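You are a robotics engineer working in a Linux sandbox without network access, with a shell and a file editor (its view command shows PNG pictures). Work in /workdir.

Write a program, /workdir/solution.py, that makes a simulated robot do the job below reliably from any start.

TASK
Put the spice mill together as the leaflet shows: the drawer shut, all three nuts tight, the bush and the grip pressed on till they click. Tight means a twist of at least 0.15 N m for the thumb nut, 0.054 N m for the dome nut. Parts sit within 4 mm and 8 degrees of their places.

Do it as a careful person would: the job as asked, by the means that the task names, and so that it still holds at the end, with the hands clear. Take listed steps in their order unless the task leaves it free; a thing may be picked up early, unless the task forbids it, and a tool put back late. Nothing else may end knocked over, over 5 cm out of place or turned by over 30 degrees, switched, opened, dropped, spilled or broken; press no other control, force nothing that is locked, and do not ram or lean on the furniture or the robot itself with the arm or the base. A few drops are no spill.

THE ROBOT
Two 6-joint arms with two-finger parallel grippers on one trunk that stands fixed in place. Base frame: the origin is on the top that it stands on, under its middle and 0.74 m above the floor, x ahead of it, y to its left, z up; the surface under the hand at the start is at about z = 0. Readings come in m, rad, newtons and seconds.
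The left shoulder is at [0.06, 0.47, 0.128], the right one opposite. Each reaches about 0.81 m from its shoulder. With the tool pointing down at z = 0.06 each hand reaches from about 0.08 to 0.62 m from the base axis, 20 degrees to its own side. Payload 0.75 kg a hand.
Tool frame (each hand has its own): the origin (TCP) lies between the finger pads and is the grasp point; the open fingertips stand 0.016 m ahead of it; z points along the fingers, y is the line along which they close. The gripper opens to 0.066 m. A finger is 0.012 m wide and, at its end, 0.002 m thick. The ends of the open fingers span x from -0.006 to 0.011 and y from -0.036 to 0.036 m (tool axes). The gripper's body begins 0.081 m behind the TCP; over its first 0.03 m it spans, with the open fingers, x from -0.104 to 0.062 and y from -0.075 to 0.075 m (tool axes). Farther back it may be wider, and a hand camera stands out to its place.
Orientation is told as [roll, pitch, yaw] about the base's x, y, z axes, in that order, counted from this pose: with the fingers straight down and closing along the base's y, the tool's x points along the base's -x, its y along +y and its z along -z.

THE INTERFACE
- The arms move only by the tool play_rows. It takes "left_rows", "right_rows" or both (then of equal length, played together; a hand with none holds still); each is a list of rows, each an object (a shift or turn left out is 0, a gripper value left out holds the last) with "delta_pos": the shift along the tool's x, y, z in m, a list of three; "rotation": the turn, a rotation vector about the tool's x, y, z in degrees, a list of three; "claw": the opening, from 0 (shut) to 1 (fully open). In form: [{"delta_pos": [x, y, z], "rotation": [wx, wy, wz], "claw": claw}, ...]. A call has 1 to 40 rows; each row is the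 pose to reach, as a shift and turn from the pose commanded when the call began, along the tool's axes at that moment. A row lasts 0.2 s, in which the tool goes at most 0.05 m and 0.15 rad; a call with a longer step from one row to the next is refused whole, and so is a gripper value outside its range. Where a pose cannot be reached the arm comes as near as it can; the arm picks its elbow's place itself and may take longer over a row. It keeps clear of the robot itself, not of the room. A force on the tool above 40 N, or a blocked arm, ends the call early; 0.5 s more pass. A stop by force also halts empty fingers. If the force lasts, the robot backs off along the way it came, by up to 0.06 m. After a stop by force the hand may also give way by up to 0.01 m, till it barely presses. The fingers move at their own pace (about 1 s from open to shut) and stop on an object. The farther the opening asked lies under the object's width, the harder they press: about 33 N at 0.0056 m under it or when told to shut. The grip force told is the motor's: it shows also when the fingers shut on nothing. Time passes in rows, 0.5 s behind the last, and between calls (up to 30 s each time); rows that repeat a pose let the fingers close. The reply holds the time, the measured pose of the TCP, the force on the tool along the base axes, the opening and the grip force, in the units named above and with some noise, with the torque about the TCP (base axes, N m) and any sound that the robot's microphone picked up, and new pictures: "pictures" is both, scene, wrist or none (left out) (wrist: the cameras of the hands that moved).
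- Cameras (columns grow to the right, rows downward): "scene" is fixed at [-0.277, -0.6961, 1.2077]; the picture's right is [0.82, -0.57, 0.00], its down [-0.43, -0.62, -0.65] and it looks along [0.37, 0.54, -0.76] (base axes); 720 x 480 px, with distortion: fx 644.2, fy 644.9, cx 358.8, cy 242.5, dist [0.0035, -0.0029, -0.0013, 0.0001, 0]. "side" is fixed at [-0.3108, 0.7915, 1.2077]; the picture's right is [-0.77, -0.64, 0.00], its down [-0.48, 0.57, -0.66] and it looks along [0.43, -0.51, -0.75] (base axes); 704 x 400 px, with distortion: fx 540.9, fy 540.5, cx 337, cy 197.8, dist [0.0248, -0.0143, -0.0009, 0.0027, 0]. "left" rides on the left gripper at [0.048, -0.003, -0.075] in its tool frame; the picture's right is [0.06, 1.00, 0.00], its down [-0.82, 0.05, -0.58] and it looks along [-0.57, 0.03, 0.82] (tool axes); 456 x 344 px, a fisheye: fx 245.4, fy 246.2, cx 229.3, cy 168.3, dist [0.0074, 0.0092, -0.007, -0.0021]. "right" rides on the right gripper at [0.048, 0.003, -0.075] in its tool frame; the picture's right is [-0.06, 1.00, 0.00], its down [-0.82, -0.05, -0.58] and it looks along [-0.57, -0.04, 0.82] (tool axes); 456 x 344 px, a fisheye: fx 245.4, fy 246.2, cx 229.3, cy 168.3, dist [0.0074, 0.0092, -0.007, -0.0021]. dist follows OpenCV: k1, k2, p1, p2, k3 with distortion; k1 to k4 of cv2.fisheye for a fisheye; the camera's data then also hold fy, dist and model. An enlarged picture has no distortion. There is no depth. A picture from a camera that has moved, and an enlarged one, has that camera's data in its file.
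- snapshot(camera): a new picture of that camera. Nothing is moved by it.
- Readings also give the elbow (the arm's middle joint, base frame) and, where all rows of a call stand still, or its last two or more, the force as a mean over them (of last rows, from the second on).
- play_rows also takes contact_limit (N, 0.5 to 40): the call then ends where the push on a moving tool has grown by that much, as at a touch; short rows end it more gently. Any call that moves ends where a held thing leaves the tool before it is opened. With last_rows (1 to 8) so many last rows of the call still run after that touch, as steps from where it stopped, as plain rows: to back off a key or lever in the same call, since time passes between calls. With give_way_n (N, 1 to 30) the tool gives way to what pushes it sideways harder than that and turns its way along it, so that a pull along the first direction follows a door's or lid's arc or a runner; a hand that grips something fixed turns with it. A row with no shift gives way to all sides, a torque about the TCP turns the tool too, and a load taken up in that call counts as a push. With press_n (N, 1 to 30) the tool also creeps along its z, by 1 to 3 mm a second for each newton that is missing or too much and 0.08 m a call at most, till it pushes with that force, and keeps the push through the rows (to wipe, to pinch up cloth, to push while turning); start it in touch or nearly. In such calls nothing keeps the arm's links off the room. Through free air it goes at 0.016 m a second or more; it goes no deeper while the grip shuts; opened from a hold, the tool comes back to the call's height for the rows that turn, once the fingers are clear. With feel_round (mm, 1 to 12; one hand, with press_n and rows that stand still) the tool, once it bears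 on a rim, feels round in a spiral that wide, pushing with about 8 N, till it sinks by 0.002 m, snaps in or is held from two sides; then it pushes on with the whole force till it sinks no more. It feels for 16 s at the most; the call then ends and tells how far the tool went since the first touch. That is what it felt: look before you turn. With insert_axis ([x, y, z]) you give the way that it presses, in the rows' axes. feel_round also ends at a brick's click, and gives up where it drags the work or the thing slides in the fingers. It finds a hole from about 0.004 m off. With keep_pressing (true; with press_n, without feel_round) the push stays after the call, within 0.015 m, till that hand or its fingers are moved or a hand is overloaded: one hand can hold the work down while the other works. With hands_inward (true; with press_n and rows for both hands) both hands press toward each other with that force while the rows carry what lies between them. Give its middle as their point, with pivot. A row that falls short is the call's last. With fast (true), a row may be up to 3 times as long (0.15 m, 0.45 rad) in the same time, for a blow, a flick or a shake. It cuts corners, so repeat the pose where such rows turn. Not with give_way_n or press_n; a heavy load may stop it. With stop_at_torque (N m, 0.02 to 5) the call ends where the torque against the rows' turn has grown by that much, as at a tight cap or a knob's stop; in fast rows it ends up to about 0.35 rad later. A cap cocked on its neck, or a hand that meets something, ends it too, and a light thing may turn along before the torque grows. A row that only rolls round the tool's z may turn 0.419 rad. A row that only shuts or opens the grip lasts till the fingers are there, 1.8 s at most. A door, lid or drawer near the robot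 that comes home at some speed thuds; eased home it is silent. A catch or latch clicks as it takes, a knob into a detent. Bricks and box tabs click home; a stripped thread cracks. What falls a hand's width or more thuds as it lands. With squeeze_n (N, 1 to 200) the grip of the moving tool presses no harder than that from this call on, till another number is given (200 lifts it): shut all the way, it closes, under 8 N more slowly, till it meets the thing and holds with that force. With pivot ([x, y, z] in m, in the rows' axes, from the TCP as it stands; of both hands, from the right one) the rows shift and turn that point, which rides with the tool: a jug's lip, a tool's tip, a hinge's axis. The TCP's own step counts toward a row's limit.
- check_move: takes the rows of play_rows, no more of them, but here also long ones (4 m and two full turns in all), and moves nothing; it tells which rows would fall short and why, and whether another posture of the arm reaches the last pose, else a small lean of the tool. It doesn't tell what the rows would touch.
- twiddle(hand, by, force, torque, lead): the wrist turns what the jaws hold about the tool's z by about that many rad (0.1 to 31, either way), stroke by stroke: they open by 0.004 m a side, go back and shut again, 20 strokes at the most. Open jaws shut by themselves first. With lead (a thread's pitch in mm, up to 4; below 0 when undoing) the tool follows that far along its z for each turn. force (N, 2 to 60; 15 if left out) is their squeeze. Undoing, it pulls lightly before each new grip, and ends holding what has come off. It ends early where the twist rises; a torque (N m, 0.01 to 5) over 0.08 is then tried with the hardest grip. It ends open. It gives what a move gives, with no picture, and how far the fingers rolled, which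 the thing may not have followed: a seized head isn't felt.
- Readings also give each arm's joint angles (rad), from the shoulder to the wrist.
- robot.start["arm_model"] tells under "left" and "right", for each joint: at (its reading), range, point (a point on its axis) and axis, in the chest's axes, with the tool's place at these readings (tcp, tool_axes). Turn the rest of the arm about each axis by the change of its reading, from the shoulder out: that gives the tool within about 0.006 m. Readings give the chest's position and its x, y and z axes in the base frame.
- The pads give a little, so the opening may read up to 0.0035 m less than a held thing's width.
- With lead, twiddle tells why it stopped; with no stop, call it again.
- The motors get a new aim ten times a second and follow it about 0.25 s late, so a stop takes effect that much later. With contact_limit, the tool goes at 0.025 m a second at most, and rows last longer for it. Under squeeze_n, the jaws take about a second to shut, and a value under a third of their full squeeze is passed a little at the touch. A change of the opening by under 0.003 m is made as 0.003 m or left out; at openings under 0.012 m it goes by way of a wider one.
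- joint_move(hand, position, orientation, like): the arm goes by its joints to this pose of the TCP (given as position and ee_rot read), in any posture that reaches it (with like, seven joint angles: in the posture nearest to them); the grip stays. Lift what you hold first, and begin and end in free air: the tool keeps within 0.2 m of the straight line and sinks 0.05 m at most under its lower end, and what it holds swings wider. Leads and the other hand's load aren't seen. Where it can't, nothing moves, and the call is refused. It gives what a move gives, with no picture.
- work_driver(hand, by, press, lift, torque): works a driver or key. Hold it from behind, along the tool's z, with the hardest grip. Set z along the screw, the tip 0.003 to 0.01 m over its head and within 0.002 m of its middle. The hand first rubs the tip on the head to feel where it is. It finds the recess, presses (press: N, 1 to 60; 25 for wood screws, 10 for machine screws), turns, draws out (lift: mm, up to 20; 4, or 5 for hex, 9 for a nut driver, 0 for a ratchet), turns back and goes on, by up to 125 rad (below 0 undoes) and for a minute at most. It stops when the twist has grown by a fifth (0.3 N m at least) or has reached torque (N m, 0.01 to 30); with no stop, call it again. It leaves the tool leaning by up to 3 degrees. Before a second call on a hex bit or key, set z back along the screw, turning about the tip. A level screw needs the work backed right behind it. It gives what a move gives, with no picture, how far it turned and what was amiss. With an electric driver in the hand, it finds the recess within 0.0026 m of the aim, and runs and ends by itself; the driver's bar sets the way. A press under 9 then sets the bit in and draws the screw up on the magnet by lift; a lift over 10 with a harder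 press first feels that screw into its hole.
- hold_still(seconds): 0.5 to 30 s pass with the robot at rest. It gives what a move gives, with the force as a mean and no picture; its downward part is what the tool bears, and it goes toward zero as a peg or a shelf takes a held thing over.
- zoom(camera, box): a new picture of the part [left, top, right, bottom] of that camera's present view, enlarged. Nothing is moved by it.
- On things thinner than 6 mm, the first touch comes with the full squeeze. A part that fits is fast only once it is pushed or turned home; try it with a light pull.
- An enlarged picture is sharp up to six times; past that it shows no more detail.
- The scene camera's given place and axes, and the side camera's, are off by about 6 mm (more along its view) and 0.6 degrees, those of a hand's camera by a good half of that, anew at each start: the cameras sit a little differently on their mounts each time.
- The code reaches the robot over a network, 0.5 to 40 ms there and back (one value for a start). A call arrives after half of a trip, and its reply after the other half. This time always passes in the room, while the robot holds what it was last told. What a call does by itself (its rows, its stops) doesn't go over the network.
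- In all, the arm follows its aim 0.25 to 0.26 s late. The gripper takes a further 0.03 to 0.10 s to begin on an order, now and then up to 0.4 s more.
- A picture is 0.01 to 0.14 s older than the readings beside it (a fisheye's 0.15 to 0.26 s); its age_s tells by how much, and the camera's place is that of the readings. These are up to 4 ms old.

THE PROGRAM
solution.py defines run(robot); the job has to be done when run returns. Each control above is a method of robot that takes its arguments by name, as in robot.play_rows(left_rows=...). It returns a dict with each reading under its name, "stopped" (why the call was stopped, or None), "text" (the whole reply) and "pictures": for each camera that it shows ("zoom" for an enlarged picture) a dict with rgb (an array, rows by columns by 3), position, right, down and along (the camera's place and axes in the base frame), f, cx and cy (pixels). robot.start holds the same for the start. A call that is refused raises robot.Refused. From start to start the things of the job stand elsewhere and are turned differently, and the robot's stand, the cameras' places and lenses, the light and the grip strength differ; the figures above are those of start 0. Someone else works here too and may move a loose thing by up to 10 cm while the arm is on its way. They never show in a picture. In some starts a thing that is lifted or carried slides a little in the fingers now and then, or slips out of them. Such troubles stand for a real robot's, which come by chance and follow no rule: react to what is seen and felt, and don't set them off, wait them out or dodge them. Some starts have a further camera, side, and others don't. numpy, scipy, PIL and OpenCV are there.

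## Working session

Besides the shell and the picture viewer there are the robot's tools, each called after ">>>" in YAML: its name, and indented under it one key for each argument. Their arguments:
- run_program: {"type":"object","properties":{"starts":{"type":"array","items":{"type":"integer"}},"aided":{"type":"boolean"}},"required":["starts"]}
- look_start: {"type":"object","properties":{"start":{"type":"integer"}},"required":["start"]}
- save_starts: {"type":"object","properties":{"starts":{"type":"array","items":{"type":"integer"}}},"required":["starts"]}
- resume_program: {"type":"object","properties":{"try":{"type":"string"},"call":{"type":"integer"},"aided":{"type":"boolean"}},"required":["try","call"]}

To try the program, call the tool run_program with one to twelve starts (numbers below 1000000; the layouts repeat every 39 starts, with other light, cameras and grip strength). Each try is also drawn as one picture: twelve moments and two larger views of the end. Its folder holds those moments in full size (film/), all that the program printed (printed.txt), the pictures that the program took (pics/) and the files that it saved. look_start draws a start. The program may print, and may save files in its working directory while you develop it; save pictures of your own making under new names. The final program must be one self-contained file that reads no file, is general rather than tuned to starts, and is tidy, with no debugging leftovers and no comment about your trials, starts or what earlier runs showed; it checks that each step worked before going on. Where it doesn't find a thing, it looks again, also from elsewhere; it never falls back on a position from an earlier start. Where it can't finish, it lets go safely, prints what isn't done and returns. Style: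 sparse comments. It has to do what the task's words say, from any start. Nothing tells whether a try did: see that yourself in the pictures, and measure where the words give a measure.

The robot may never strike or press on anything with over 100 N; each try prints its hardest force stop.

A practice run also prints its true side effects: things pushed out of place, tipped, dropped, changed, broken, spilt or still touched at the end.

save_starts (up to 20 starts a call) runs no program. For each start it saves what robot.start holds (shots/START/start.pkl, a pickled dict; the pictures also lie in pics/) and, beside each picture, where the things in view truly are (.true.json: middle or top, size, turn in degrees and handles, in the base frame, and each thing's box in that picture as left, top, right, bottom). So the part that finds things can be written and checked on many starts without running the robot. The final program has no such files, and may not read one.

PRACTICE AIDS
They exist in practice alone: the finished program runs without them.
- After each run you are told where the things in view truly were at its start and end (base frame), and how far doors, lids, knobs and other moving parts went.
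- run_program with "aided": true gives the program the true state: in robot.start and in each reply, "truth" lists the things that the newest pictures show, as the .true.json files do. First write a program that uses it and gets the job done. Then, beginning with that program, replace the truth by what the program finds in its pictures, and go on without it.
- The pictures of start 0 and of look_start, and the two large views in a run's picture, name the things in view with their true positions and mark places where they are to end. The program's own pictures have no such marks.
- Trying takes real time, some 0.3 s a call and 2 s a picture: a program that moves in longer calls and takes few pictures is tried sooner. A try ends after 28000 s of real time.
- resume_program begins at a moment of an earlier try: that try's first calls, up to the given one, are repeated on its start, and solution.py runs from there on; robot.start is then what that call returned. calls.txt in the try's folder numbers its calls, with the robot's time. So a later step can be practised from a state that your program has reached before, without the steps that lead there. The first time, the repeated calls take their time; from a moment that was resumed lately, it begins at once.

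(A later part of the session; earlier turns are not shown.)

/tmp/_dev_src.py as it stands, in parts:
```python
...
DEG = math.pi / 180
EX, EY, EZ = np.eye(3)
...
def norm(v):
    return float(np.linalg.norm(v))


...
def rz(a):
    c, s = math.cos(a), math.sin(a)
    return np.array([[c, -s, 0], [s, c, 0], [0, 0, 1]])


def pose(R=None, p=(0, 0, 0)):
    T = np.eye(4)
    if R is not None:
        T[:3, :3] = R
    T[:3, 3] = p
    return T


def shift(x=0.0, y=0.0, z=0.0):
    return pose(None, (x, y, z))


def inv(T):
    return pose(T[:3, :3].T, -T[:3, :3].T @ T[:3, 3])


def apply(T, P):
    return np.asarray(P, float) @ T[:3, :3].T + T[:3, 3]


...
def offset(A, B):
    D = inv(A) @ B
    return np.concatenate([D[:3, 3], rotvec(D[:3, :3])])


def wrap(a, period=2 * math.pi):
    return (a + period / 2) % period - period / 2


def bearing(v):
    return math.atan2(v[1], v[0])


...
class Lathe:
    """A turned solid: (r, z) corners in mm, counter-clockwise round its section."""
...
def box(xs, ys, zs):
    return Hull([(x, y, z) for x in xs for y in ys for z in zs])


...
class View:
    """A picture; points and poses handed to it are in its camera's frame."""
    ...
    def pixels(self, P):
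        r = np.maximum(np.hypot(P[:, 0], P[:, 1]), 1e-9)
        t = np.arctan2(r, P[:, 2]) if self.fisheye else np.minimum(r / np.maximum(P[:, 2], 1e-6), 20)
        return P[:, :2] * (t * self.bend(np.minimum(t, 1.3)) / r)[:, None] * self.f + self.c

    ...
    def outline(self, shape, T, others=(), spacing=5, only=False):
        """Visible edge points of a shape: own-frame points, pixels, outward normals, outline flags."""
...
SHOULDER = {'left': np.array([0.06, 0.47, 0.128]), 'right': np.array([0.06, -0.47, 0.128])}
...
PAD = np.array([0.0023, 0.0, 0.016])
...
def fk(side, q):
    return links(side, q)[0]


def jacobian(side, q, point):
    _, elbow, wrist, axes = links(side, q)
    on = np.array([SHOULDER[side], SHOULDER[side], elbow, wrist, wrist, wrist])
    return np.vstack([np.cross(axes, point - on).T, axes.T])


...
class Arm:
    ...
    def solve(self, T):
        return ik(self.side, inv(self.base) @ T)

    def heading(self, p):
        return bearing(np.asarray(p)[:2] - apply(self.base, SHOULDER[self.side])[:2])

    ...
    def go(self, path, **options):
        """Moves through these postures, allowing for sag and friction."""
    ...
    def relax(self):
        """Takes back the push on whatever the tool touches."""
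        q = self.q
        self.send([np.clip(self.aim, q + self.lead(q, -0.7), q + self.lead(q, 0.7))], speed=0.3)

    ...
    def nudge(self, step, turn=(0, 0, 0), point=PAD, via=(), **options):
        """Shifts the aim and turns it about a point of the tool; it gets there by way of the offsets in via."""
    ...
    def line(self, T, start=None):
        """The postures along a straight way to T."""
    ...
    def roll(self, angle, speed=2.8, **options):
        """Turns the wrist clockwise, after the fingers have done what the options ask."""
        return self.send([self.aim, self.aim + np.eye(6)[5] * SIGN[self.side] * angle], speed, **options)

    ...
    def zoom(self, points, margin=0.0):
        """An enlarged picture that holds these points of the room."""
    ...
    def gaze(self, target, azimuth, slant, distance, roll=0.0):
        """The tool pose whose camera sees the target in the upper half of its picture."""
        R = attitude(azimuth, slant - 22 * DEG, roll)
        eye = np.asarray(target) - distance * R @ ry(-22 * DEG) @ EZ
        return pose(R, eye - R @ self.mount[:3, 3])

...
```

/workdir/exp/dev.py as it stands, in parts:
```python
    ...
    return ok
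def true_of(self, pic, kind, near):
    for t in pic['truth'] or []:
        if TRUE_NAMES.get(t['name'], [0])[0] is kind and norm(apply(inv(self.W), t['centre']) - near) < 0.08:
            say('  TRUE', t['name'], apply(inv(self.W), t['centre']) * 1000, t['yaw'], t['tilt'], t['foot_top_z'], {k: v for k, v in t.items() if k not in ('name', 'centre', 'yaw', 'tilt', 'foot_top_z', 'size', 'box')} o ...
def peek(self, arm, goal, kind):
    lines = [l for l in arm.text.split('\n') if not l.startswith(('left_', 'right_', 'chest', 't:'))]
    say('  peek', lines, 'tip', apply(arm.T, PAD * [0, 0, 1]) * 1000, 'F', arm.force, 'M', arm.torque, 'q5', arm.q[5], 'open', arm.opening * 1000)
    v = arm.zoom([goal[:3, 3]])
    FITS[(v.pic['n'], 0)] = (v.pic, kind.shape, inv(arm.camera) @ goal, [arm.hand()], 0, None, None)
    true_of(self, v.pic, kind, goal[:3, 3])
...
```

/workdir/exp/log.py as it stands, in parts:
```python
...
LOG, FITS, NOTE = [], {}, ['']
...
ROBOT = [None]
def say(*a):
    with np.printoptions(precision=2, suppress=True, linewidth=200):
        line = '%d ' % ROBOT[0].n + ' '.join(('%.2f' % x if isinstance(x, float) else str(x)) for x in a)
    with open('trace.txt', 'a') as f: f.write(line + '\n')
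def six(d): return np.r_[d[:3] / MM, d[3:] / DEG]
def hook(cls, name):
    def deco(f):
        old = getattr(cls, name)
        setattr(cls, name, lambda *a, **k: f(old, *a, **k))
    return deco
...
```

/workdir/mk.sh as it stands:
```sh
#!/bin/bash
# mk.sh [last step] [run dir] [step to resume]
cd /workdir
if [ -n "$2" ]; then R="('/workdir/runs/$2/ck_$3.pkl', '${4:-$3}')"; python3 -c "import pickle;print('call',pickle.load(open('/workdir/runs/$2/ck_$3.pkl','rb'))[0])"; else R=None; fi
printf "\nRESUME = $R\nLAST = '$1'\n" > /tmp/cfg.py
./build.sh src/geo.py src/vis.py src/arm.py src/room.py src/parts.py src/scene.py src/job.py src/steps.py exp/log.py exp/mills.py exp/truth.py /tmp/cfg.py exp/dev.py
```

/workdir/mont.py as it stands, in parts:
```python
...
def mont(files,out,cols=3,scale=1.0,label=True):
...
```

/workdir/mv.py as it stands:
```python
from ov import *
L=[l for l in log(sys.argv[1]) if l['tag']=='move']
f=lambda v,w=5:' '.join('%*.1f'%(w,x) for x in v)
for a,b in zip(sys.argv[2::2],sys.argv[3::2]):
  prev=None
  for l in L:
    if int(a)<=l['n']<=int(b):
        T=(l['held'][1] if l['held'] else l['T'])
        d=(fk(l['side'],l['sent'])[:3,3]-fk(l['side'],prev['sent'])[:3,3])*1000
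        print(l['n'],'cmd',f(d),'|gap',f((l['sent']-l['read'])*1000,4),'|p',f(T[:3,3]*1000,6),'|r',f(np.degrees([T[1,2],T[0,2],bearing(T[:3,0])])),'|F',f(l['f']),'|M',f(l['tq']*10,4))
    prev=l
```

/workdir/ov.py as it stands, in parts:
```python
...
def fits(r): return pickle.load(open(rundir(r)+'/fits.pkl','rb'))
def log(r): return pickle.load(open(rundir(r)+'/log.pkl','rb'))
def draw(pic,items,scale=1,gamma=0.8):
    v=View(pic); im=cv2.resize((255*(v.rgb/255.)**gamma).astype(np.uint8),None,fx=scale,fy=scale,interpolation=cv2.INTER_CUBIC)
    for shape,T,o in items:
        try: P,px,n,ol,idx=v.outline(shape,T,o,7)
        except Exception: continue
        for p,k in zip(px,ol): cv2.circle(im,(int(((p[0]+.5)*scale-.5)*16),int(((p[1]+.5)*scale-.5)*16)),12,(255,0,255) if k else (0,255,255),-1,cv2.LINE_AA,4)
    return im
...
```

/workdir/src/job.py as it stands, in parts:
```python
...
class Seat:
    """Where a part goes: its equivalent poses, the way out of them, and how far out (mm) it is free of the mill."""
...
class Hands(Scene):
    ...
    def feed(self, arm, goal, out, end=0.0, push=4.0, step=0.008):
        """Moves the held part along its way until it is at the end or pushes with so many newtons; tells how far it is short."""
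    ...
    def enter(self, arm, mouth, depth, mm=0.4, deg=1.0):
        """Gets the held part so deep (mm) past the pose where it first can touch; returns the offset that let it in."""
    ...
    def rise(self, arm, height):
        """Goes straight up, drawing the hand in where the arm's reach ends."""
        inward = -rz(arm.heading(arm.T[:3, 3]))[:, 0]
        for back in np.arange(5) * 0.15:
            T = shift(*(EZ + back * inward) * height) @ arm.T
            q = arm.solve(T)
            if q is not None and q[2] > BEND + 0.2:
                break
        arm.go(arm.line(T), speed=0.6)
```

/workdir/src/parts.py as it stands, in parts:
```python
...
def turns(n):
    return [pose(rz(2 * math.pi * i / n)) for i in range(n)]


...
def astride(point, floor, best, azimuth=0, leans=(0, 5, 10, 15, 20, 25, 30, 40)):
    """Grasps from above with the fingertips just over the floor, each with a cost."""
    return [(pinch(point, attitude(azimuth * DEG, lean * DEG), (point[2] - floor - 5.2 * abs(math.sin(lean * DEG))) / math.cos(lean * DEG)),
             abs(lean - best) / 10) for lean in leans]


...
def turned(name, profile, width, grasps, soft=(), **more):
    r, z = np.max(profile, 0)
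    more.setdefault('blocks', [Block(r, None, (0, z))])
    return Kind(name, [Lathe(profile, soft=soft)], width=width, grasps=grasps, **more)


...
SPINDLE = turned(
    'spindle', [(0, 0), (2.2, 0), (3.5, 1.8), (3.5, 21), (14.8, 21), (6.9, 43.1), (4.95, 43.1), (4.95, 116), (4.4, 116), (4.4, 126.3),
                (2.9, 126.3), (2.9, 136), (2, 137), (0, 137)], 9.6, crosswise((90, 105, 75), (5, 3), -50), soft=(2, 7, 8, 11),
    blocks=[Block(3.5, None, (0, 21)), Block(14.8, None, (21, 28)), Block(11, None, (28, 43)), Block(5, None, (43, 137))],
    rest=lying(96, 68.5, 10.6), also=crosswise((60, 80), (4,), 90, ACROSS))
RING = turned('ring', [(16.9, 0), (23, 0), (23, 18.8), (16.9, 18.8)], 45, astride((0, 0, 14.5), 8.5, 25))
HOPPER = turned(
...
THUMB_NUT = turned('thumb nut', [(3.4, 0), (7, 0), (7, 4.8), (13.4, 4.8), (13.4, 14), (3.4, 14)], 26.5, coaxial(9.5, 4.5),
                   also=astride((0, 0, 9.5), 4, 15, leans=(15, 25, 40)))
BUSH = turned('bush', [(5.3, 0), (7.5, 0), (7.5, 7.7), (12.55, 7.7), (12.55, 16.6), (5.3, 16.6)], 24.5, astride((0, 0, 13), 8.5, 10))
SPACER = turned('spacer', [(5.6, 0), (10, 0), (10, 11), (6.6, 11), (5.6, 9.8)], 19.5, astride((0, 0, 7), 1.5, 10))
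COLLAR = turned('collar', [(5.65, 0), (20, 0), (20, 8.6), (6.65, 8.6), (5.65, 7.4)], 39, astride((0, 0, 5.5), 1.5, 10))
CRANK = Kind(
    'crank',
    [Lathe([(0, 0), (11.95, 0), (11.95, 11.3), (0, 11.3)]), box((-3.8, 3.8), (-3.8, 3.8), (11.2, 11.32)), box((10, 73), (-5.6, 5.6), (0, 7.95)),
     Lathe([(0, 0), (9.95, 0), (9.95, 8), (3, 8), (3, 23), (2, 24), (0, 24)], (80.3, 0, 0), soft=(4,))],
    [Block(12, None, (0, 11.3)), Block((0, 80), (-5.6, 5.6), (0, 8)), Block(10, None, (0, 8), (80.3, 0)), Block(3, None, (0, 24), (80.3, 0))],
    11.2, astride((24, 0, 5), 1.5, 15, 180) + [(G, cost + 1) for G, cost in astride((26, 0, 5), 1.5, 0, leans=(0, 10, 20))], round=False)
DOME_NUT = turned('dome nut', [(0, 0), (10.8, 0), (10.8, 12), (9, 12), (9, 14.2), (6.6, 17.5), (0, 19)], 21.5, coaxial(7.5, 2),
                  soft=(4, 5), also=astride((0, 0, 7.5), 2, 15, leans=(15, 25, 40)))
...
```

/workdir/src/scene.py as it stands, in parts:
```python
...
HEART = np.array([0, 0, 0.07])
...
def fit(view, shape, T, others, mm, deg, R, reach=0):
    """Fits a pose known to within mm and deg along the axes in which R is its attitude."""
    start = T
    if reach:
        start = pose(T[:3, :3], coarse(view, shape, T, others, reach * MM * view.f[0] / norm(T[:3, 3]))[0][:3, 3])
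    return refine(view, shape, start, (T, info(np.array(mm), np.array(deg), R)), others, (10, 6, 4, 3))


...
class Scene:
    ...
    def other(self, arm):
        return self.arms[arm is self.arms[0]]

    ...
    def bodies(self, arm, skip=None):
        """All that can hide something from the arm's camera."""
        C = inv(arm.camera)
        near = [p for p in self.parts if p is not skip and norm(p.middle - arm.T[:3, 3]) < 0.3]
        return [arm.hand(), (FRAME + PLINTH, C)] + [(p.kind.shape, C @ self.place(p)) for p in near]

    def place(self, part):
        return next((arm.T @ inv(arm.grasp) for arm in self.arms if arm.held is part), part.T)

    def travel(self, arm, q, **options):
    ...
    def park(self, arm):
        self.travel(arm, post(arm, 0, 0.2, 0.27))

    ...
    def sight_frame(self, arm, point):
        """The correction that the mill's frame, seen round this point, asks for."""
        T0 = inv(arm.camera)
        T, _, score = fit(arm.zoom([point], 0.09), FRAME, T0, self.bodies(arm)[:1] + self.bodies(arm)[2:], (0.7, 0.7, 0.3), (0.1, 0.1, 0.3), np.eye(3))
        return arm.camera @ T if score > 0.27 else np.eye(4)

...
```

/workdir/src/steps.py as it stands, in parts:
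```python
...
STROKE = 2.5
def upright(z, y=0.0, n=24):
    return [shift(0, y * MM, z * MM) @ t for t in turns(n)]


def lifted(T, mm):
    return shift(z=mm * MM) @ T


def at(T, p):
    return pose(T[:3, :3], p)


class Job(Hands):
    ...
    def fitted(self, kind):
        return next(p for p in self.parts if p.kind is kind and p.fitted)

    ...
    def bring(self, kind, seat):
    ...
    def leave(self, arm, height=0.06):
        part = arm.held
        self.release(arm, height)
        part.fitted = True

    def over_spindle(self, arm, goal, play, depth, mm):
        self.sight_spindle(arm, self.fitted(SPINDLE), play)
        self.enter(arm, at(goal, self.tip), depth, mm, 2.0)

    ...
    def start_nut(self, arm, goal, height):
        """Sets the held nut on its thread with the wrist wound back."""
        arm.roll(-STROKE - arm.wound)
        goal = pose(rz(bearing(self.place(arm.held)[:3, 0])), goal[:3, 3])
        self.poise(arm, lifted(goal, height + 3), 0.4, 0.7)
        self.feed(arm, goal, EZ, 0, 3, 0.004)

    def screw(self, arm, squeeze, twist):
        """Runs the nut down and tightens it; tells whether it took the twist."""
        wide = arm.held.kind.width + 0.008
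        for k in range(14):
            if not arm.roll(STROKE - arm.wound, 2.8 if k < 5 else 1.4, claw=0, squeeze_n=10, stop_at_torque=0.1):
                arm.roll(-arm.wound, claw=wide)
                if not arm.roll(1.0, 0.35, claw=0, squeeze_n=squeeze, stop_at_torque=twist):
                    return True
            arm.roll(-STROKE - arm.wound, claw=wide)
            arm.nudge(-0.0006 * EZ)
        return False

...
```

View /workdir/v/a.png

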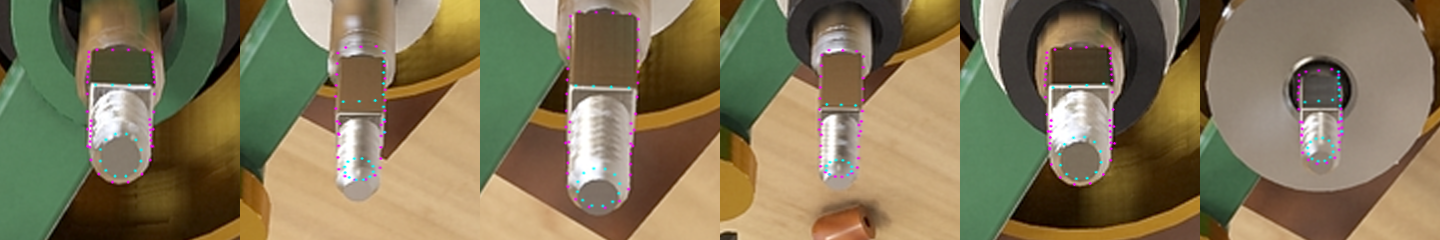

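```bash
cd /workdir && python3 - <<'E'
s=open('src/parts.py').read()
s=s.replace("(4.95, 116), (4.4, 116), (4.4, 126.3),\n                (2.9, 126.3), (2.9, 136), (2, 137), (0, 137)]","(4.95, 115), (4.2, 115), (4.2, 127),\n                (3.1, 127), (3.1, 136), (2.1, 137), (0, 137)]")
s=s.replace("RING = turned(","SQUARE = [box((-3.5, 3.5), (-3.5, 3.5), (-12, 0)), Lathe([(0, -0.2), (3.1, -0.2), (3.1, 9), (2.1, 10), (0, 10)], soft=(2,))]\nRING = turned(")
s=s.replace("11.2, astride((24, 0, 5), 1.5, 15, 180) + [(G, cost + 1) for G, cost in astride((26, 0, 5), 1.5, 0, leans=(0, 10, 20))], round=False)",
 "23.5, [(G, cost + abs(b) / 30) for a in (0, 180) for b in (0, -30, 30) for G, cost in astride((0, 0, 6.5), 1.5, 10, a + b, (0, 10, 20, 30))],\n    round=False)")
open('src/parts.py','w').write(s)
s=open('src/scene.py').read()
s+='''
    def sight_square(self, arm):
        """The pose of the top of the spindle's square, once the bush holds it."""
        T0 = shift(z=0.183)
        view, C, others = arm.zoom([T0[:3, 3]]), inv(arm.camera), self.bodies(arm, self.fitted(SPINDLE))
        T, _, score = max((fit(view, SQUARE, C @ T0 @ turn, others, (1.5, 1.5, 0.5), (0.3, 0.3, 8), np.eye(3), 4) for turn in turns(36)[:9]),
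                          key=lambda f: f[2])
        return arm.camera @ T if score > 0.18 else T0
'''
open('src/scene.py','w').write(s)
s=open('src/job.py').read()
s=s.replace("arm.go(arm.line(T), speed=0.6)","arm.go(arm.line(T), speed=0.6, rest=1)")
open('src/job.py','w').write(s)
s=open('src/steps.py').read()
a=s.index('    def screw(')
s=s[:a]+'''    def screw(self, arm, lowest, squeeze, twist):
        """Runs the nut down, the fingertips following to the lowest height, and tightens it; tells whether it took the twist."""
        wide, height = arm.held.kind.width + 0.008, apply(arm.T, PAD)[2]
        for k in range(14):
            if not arm.roll(STROKE - arm.wound, 2.8 if k < 5 else 1.4, claw=0, squeeze_n=10, stop_at_torque=0.1):
                arm.roll(-arm.wound, claw=wide)
                if not arm.roll(1.0, 0.35, claw=0, squeeze_n=squeeze, stop_at_torque=twist):
                    return True
            if k == 0:
                arm.relax()
            arm.roll(-STROKE - arm.wound, claw=wide)
            height = max(lowest, height - 0.0008)
            arm.nudge(0.7 * (height - apply(arm.T, PAD)[2]) * EZ)
        return False

    def thumb_nut(self, y):
        arm, goal = self.bring(THUMB_NUT, Seat(upright(140.4, y), 12))
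        self.start_nut(arm, self.sight_frame(arm, goal[:3, 3]) @ goal, 11)
        self.screw(arm, 0.145, 30, 0.25)
        self.leave(arm)

    def left_nut(self):
        self.thumb_nut(62)

    def right_nut(self):
        self.thumb_nut(-62)

    def bush(self):
        arm, goal = self.bring(BUSH, Seat(upright(134.5), 59))
        goal = self.sight_frame(arm, (0, 0, 0.12)) @ goal
        self.over_spindle(arm, goal, 8, 26, 0.4)
        self.enter(arm, lifted(goal, 7.7), 2)
        for _ in range(20):
            if not arm.nudge(-0.001 * EZ, speed=0.25) or 'snap' in arm.text:
                break
            say('  press', arm.force, six(offset(goal, self.place(arm.held))))
        self.leave(arm, 0.075)

    def washer(self, kind, z):
        arm, goal = self.bring(kind, Seat(upright(z), 194 - z))
        square = self.sight_square(arm)
        goal = at(goal, [*square[:2, 3], goal[2, 3]])
        self.enter(arm, lifted(goal, 193 - z), 16, 0.4, 2.0)
        self.feed(arm, goal, EZ, -0.001)
        self.leave(arm, 0.06)

    def spacer(self):
        self.washer(SPACER, 151)

    def collar(self):
        self.washer(COLLAR, 162)

    def crank(self):
        arm = min(self.arms, key=lambda a: norm(apply(a.base, SHOULDER[a.side])))
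        self.park(self.other(arm))
        self.travel(arm, arm.solve(arm.gaze((0, 0, 0.183), arm.heading(HEART), 45 * DEG, 0.14)))
        square = self.sight_square(arm)
        arm, goal = self.bring(CRANK, Seat([lifted(square, -12) @ t for t in turns(4)], 23))
        square = self.sight_square(arm)
        turn = wrap(bearing(square[:3, 0]) - bearing(goal[:3, 0]), math.pi / 2)
        goal = at(goal @ pose(rz(turn / 2)), [*square[:2, 3], 0.171])
        self.enter(arm, lifted(goal, 22), 15, 0.4, 1.0)
        self.feed(arm, goal, EZ, -0.001)
        self.leave(arm, 0.06)

    def dome_nut(self):
        arm, goal = self.bring(DOME_NUT, Seat(upright(182.5), 11))
        goal = at(goal, [*self.sight_square(arm)[:2, 3], goal[2, 3]])
        self.start_nut(arm, goal, 10.5)
        peek(self, arm, goal, DOME_NUT)
        self.screw(arm, 0.185, 30, 0.12)
        peek(self, arm, goal, CRANK)
        self.leave(arm)

    STEPS = ['drawer', 'spindle', 'ring', 'hopper', 'bridge', 'left_nut', 'right_nut', 'bush', 'spacer', 'collar', 'crank', 'dome_nut']
'''
open('src/steps.py','w').write(s)
s=open('exp/dev.py').read()
s=s.replace("def true_of(",'''@hook(Scene, 'sight_square')
def _(old, self, arm):
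    T = old(self, arm); say('  square', list(FITS.values())[-1][4], T[:3, 3] * 1000, bearing(T[:3, 0]) / DEG % 90, [t['yaw'] % 90 for t in ROBOT[0].truth if t['name'] == 'grinding spindle']); return T
def true_of(''')
s=s.replace("if not l.startswith(('left_', 'right_', 'chest', 't:'))","if not l.startswith(('left', 'right', 'chest', 't:', 'stops so'))")
open('exp/dev.py','w').write(s)
E
./mk.sh x 020_start35 end right_nut
```

```text
call 284
```

>>> resume_program:
  try: "020_start35"
  call: 284
  aided: true

```text
start 35: the program ran to its end; ended at 693 s after 308 calls; force stops 0; side effects: mill crank is still touched; picture: runs/022_start35/film.png
truly, at the start (base frame, m): mill drawer middle [0.216, 0.336, 0.021], turned -79.0 degrees; grinding spindle middle [0.052, 0.226, 0.01], turned -103.0 degrees; grinding ring middle [0.296, 0.453, 0.01], turned -26.0 degrees; brass hopper middle [0.342, 0.198, 0.018], turned -180.0 degrees; mill bridge middle [0.126, 0.606, 0.006], turned -165.0 degrees; spacer middle [0.333, -0.121, 0.006], turned 78.0 degrees; notched collar middle [0.196, -0.017, 0.005], turned -142.0 degrees; mill crank middle [0.25, -0.109, 0.012], turned -157.0 degrees; thumb nut middle [0.084, -0.037, 0.007], turned 41.0 degrees; thumb nut middle [0.364, -0.177, 0.007], turned 149.0 degrees; nylon bush middle [0.344, 0.05, 0.009], turned -5.0 degrees; dome nut middle [0.29, -0.306, 0.01], turned -165.0 degrees; crank grip middle [0.386, -0.08, 0.013], turned 64.0 degrees; leaflet middle [0.525, 0.265, 0.133], turned -98.0 degrees; spindle block middle [0.345, 0.35, 0.011], turned -90.0 degrees; cumin jar middle [0.615, -0.52, 0.046], turned -58.0 degrees
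truly, at the end (base frame, m): mill drawer middle [0.213, 0.15, 0.033], turned -90.0 degrees; grinding spindle middle [0.236, 0.149, 0.125], turned 120.0 degrees; grinding ring middle [0.235, 0.149, 0.097], turned -167.0 degrees; brass hopper middle [0.235, 0.149, 0.112], turned -14.0 degrees; mill bridge middle [0.235, 0.149, 0.137], turned -90.0 degrees; spacer middle [0.236, 0.149, 0.158], turned 76.0 degrees; notched collar middle [0.236, 0.149, 0.168], turned -134.0 degrees; mill crank middle [0.227, 0.187, 0.191], turned 104.0 degrees; thumb nut middle [0.235, 0.212, 0.147], turned -174.0 degrees; thumb nut middle [0.235, 0.088, 0.147], turned 72.0 degrees; nylon bush middle [0.236, 0.149, 0.144], turned 13.0 degrees; dome nut middle [0.29, -0.306, 0.01], turned -165.0 degrees; crank grip middle [0.386, -0.08, 0.013], turned 64.0 degrees; spindle block middle [0.345, 0.35, 0.011], turned -90.0 degrees; leaflet middle [0.535, 0.263, 0.133], turned -95.0 degrees; cumin jar middle [0.615, -0.52, 0.046], turned -58.0 degrees
```

```bash
cd /workdir && cut -c1-150 runs/022_start35/trace.txt | grep -v "settle True\|mine\|sight\| enter"
```

```text
284 == right_nut t 346.80
284   plan thumb nut 4.3s right relay 0.00 [ 129. -327.] [-118.57 -208.75] lean [0, 0]
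298   feed 1 left 1.53 [-0.93 -1.1   0.53  0.21 -0.01  0.16] F [ 0.5 -1.9 11.3]
302   TRUE thumb nut [-120. -211.    7.] 0.00 0 [0.0, 0.014] 
302   plan thumb nut 0.7s left final 0.00 [-119.5  -209.85] [  0. -62.] lean [0, 0]
313   hold 0.55 open 24.60 [ 0.5   0.25 -0.   -0.15  0.25  0.  ]
314   frame 0.72 [ 0.48  0.14 -0.04] [-0.01  0.01  0.1 ]
321   feed 3 left 6.11 [ 0.4   0.55  6.11  0.   -0.05 -0.02] F [-1.2  2.7 13.2]
322   roll True 2.49 M 0.00 F [-1.9  4.2  7.1] tip [ -0.36 -61.94 147.9 ] 25.20
326   roll True 2.49 M 0.06 F [ 0.5 -0.7  0.1] tip [ -0.44 -61.86 146.49] 25.30
329   roll True 2.49 M 0.04 F [ 0.6 -1.8  0.4] tip [ -0.23 -61.93 147.09] 25.30
332   roll True 2.49 M 0.04 F [ 0.7 -2.5 -0.4] tip [ -0.04 -61.92 147.18] 25.30
335   roll True 2.49 M 0.05 F [ 1.5 -1.6  1.3] tip [ -0.14 -62.1  147.18] 25.30
338   roll True 2.49 M 0.05 F [ 0.4 -1.9 -0.2] tip [  0.17 -62.01 146.67] 25.30
341   roll True 2.49 M 0.06 F [ 0.9 -0.6  0.7] tip [ -0.14 -62.1  145.99] 25.30
344 STOP play_rows stopped in row 17 (left hand): the torque grew by the amount asked; the commanded pose is now the measured one
345   roll False 0.09 M 0.03 F [-0.2  1.1 -3. ] tip [  0.06 -61.46 145.58] 25.30
347 STOP play_rows stopped in row 5 (left hand): the torque grew by the amount asked; the commanded pose is now the measured one
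348   roll False 0.15 M 0.02 F [ 0.7 -1.4  0. ] tip [  0.05 -61.18 145.61] 24.60
352   TRUE thumb nut [ -0. -62. 147.] 72.00 0 [0.14, 0.154] 
352 == bush t 480.20
352   plan bush 1.0s left final 0.09 [ 109. -100.] [0. 0.] lean [10, 10]
362   hold 0.37 open 23.80 [ 0.86  0.13  0.27  0.02  0.29 -0.  ]
363   frame 0.63 [-0.03  0.44 -0.15] [-0.01  0.01  0.26]
364   tip 0.43 [  0.29   0.44 193.01]
375   feed 5 left -0.48 [ -0.43   0.42 -26.48   0.06  -1.04  -0.37] F [-0.4 -0.7  0.8]
380   feed 2 left 0.15 [ 2.47 -0.13 -1.85  0.26 -0.65 -0.27] F [ 2.4 -2.9  8.4]
381   press [ 1.  -3.8  3.2] [ 2.51 -0.25  3.66  0.25 -0.64 -0.27]
382   press [ 2.1 -4.3  3.8] [ 2.72 -0.26  2.77  0.25 -0.61 -0.26]
383   press [ 1.5 -3.1  3.5] [ 2.83 -0.08  1.56  0.26 -0.65 -0.25]
384   press [ 0.9 -3.   5.4] [ 2.83 -0.08  1.05  0.28 -0.64 -0.33]
385   press [ 0.4 -1.  10.9] [ 2.71  0.01  0.88  0.29 -0.67 -0.32]
386   press [-0.3 -1.1 11.8] [ 2.96  0.01  0.79  0.28 -0.8  -0.32]
387   press [-0.6 -0.1 12.7] [ 3.22 -0.    0.77  0.28 -0.88 -0.32]
388   press [ 0.2  1.5 15.8] [ 3.24  0.    0.75  0.28 -0.92 -0.32]
389   press [-1.6  2.5 15.9] [ 3.32  0.01  0.78  0.28 -1.1  -0.32]
390   press [-1.7  3.5 17.8] [ 3.33  0.01  0.78  0.28 -1.18 -0.32]
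391   press [-1.5  4.5 19.2] [ 3.32  0.06  0.68  0.29 -1.27 -0.35]
392   press [-2.2  3.6 21.7] [ 3.45  0.    0.59  0.25 -1.38 -0.31]
393   press [-2.8  4.4 22.7] [ 3.77  0.08  0.2   0.25 -1.48 -0.31]
394   press [-2.7  4.6 23.4] [ 3.77  0.09  0.08  0.25 -1.52 -0.3 ]
395   press [-3.2  6.3 25. ] [ 3.9   0.04  0.1   0.25 -1.59 -0.31]
396   press [-3.5  8.  28.3] [ 3.89  0.06  0.08  0.28 -1.65 -0.31]
397   press [-3.5  7.1 29.6] [ 3.88  0.06  0.09  0.3  -1.89 -0.31]
398   press [-4.8  7.3 32. ] [ 3.92  0.07  0.07  0.3  -2.01 -0.31]
399   press [-4.3  8.7 32.3] [ 3.97  0.07  0.09  0.3  -2.08 -0.31]
400   press [-5.5  9.7 35. ] [ 4.06  0.16 -0.01  0.3  -2.19 -0.3 ]
404   TRUE nylon bush [ -0.  -1. 144.] 28.00 0 [0.135, 0.152] 
404 == spacer t 524.00
404   plan spacer 0.6s left final 2.08 [  98. -271.] [0. 0.] lean [30, 30]
418   hold 0.46 open 18.30 [-0.13  0.24 -0.04 -0.02  0.64 -0.  ]
419   square 0.41 [  0.64  -0.29 183.04] 32.38 [33.0]
425   feed 3 left -1.53 [  0.66  -0.22 -17.53  -0.25   0.22   0.28] F [ 0.1 -0.2  0.7]
429   feed 4 left 2.89 [ 2.37  0.27  1.89 -0.18 -0.61  0.33] F [-1.9  1.   9.1]
433   TRUE spacer [  1.  -1. 158.] 88.00 0 [0.152, 0.163] 
433 == collar t 551.80
433   plan collar 1.0s left final 0.02 [ -39. -167.] [0. 0.] lean [10, 10]
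445   hold 0.40 open 38.60 [ 0.56  0.22  0.26 -0.04 -0.34  0.  ]
446   square 0.40 [  0.81  -0.35 183.06] 29.28 [33.0]
454   feed 3 left -0.25 [ -0.76  -0.3  -16.25  -0.06  -0.23  -0.24] F [ 2.3 -3.   0.6]
458   feed 4 left 2.35 [ 1.67 -0.11  1.35 -0.08 -1.43  0.  ] F [ 0.   0.1 11.6]
462   TRUE notched collar [ -0.  -1. 168.] -124.00 0 [0.163, 0.172] 
462 == crank t 581.30
465   square 0.27 [  0.77  -1.38 183.14] 24.57 [33.0]
465   plan crank 0.1s left final 4.66 [  50.9  -243.76] [ 0.77 -1.38] lean [20, 20]
477   hold 0.16 open 21.60 [-0.62  0.19  0.23  0.37  0.71 -0.23]
478   square 0.31 [  0.96  -1.87 183.08] 17.90 [33.0]
490   feed 3 left 2.80 [ -1.31   0.48 -12.2   -0.21   1.15  -0.24] F [ 0.1 -0.2  9. ]
496   feed 4 left 2.45 [ -2.    -0.51 -12.55  -0.64   1.19   0.15] F [ 1.8 -2.1  5.7]
506   feed 3 left 2.65 [ -0.54  -0.02 -12.35   0.15   0.35   0.72] F [-0.3  1.5  9.5]
518   feed 4 left 2.51 [ -1.4    0.56 -12.49  -0.42   1.55   0.04] F [ 1.8 -1.5  8. ]
530   feed 3 left 2.63 [ -1.26  -0.52 -12.37  -0.34   0.75   0.34] F [ 1.1 -0.3  8.5]
540   feed 3 left 2.65 [ -0.16   0.81 -12.35  -0.21   0.58   0.31] F [-0.6  2.8 10.1]
548   feed 3 left 2.56 [ -0.96   0.18 -12.44  -0.52   1.13   0.48] F [ 1.9 -2.9  6.2]
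557   feed 3 left 2.53 [ -0.47  -0.95 -12.47  -0.4    0.56   0.41] F [-0.5  2.3 11.3]
564   feed 1 left 16.40 [-0.73 -0.01  1.4  -0.34  1.35  0.13] F [ 1.9 -1.5  5.3]
575   feed 3 left 2.72 [ -2.76  -0.97 -12.28  -0.11   0.16   0.15] F [ 1.  -1.1  7.5]
581   feed 1 left 16.49 [-2.76 -0.36  1.49 -0.1   1.08  0.49] F [ 0.8 -0.2 11.5]
592   feed 4 left 2.59 [ -2.4    1.08 -12.41  -0.17   1.46   0.34] F [ 0.9 -1.2  8.9]
592 Traceback (most recent call last):
  File "solution.py", line 1692, in run
    getattr(job, name)()
    ~~~~~~~~~~~~~~~~~~^^
  File "solution.py", line 1494, in crank
    self.enter(arm, lifted(goal, 22), 15, 0.4, 1.0)
    ~~~~~~~~~~^^^^^^^^^^^^^^^^^^^^^^^^^^^^^^^^^^^^^
  File "solution.py", line 1538, in <lambda>
    setattr(cls, name, lambda *a, **k: f(old, *a, **k))
                                       ~^^^^^^^^^^^^^^
  File "solution.py", line 1651, in _
    return old(self, arm, mouth, *a, **k)
    raise Trouble('the %s does not go in' % arm.held.kind.name)
sol.Trouble: the crank does not go in
```

```bash
cd /workdir && cat > cr.py <<'E'
"""cr.py run:n,n  [half mm] : crops round the fitted thing, plain and with overlay"""
from ov import *
half=float(os.environ.get('H',22)); ims=[]; ims2=[]
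for spec in sys.argv[1:]:
    r,ns=spec.split(':'); F=fits(r)
    for n in map(int,ns.split(',')):
        f=[f for k,f in F.items() if k[0]==n][-1]; v=View(f[0]); T=f[2]
        P=v.outline(f[1],T,())[1]; c=(P.min(0)+P.max(0))/2 if os.environ.get('M') else v.pixels(T[None,:3,3])[0]
        sc=150/(half*v.f[0]/T[2,3]/1000)
        for out,items in ((ims,[]),(ims2,[f[1:4]])):
            out.append(cv2.getRectSubPix(draw(f[0],items,sc),(300,300),tuple((c+.5)*sc)))
        cv2.putText(ims[-1],'%d %.2f'%(n,f[4]),(4,16),0,0.5,(255,0,0),1)
mont(ims+ims2,'v/a.png',len(ims),1,False)
E
python3 cr.py 022_start35:419,446,465,478,477
```

```text
(no output)
```

View /workdir/v/a.png

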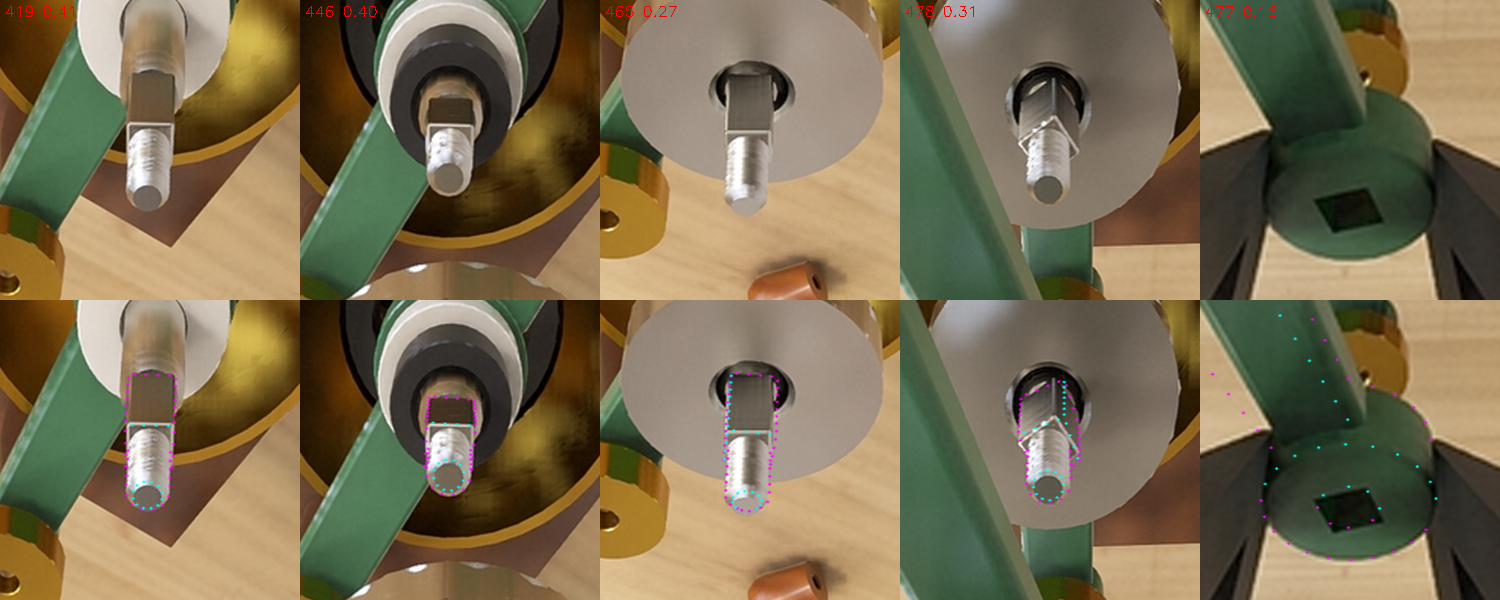

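```bash
cd /workdir && cat > t27.py <<'E'
from ov import *
for run,a,b in (('022_start35',385,400),('021_start35',400,410),('018_start2',70,78)):
    L=[l for l in log(run) if l['tag']=='move' and a<=l['n']<=b]; side=L[0]['side']
    tau=np.array([jacobian(side,l['read'],fk(side,l['read'])[:3,3]).T@np.r_[l['f'],l['tq']] for l in L])
    gap=np.array([l['sent']-l['read'] for l in L])
    out=[]
    for j in range(6):
        x=np.polyfit(-gap[:,j],tau[:,j],1); out.append('k%.0f (%.0f mrad, r%.2f)'%(x[0],np.ptp(gap[:,j])*1000,np.corrcoef(-gap[:,j],tau[:,j])[0,1]))
    print(run,' | '.join(out))
E
python3 t27.py; python3 mv.py 022_start35 372 386 | cut -c1-170
```

```text
022_start35 k-28 (1 mrad, r-0.03) | k334 (27 mrad, r0.99) | k291 (15 mrad, r0.94) | k29 (1 mrad, r0.10) | k102 (15 mrad, r0.97) | k2 (1 mrad, r0.02)
021_start35 k31 (7 mrad, r0.39) | k303 (25 mrad, r0.98) | k269 (50 mrad, r1.00) | k-24 (3 mrad, r-0.22) | k147 (39 mrad, r1.00) | k4 (6 mrad, r0.39)
018_start2 k73 (59 mrad, r0.99) | k73 (12 mrad, r0.81) | k-11 (3 mrad, r-0.04) | k76 (24 mrad, r0.99) | k31 (5 mrad, r0.11) | k7 (11 mrad, r0.77)
372 cmd   0.0   0.0  -8.0 |gap -2.9 -7.7 -0.9  4.0 -3.3 -1.2 |p    0.9    0.3  182.6 |r   0.6  -0.4 -60.1 |F   0.5  -0.9   1.6 |M  0.8  0.0 -0.2
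373 cmd   0.0   0.0  -8.0 |gap -3.2 -5.1 -0.7  3.8 -3.8 -1.3 |p    0.7    0.5  175.6 |r   0.8  -0.5 -60.1 |F   0.9   0.7   1.7 |M  1.0  0.0  0.0
374 cmd   0.0   0.0  -8.0 |gap -2.9 -1.9 -2.5  3.7 -4.6 -0.9 |p    0.4    1.3  168.1 |r   0.8  -0.5 -60.1 |F  -0.1  -0.3   1.1 |M  0.9  0.4  0.0
375 cmd   0.0   0.0  -2.1 |gap -3.1 -1.1 -2.0  3.7 -4.1 -0.3 |p    0.4    1.0  166.5 |r   0.9  -0.6 -60.1 |F  -0.4  -0.7   0.8 |M  0.7  0.6  0.0
376 cmd  -2.3  -1.3 -14.1 |gap  2.8 -2.5 -3.5  0.1 -0.2  1.9 |p   -0.7    0.4  151.5 |r   0.1   0.2 -59.6 |F  -0.3   0.0   0.4 |M -0.1  0.3 -0.3
377 cmd   1.1   0.6  -8.0 |gap  0.7 -3.0 -1.1  0.3 -4.6 -6.3 |p   -0.2    1.1  144.0 |r  -0.3  -0.0 -59.7 |F   0.2  -1.1   1.1 |M  0.7  0.7  0.1
378 cmd   0.1  -0.4   0.6 |gap  0.2 -2.9  0.3  0.9 -5.9 -2.7 |p   -0.1    0.5  145.1 |r  -0.3  -0.1 -60.0 |F   0.5  -0.5   1.7 |M  1.1  0.6  0.3
379 cmd   0.0   0.0  -6.1 |gap -0.3  0.3  4.1  1.5 -4.3 -2.3 |p    0.6   -0.7  141.5 |r   0.1  -0.4 -60.0 |F   0.8  -0.8   5.2 |M  0.7  1.1  0.3
380 cmd  -0.1   0.2  -2.5 |gap -0.4  1.0  6.5  1.5 -1.4 -2.3 |p    1.1   -1.8  140.2 |r   0.4  -0.5 -60.0 |F   2.4  -2.9   8.4 |M -0.1  0.4  0.0
381 cmd   0.0   0.0  -1.0 |gap -0.7 -0.1  3.8  1.4  2.3 -2.5 |p    1.0   -1.9  138.0 |r   0.4  -0.5 -60.0 |F   1.0  -3.8   3.2 |M -0.3 -0.1  0.3
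382 cmd   0.0   0.0  -1.0 |gap -0.7 -1.0  5.2  1.4  1.3 -2.5 |p    1.1   -2.0  137.1 |r   0.4  -0.5 -60.0 |F   2.1  -4.3   3.8 |M  0.0  0.0  0.1
383 cmd   0.0   0.0  -1.0 |gap -0.3 -1.0  4.4  1.5  2.8 -2.2 |p    1.3   -2.0  135.9 |r   0.4  -0.5 -60.0 |F   1.5  -3.1   3.5 |M  0.1  0.1 -0.1
384 cmd   0.0   0.0  -1.0 |gap -0.4 -0.8  5.8  1.6  0.9 -0.9 |p    1.3   -2.0  135.4 |r   0.4  -0.6 -60.1 |F   0.9  -3.0   5.4 |M -0.1  0.3 -0.2
385 cmd   0.0   0.0  -1.0 |gap -0.2  0.8  6.9  1.6 -1.1 -0.7 |p    1.4   -1.9  135.2 |r   0.4  -0.6 -60.1 |F   0.4  -1.0  10.9 |M  0.4  0.8  0.4
386 cmd   0.0   0.0  -1.0 |gap -0.2  2.2  8.1  1.6 -1.5 -0.7 |p    1.5   -2.1  135.1 |r   0.6  -0.6 -60.1 |F  -0.3  -1.1  11.8 |M  0.5  1.0  0.1
```

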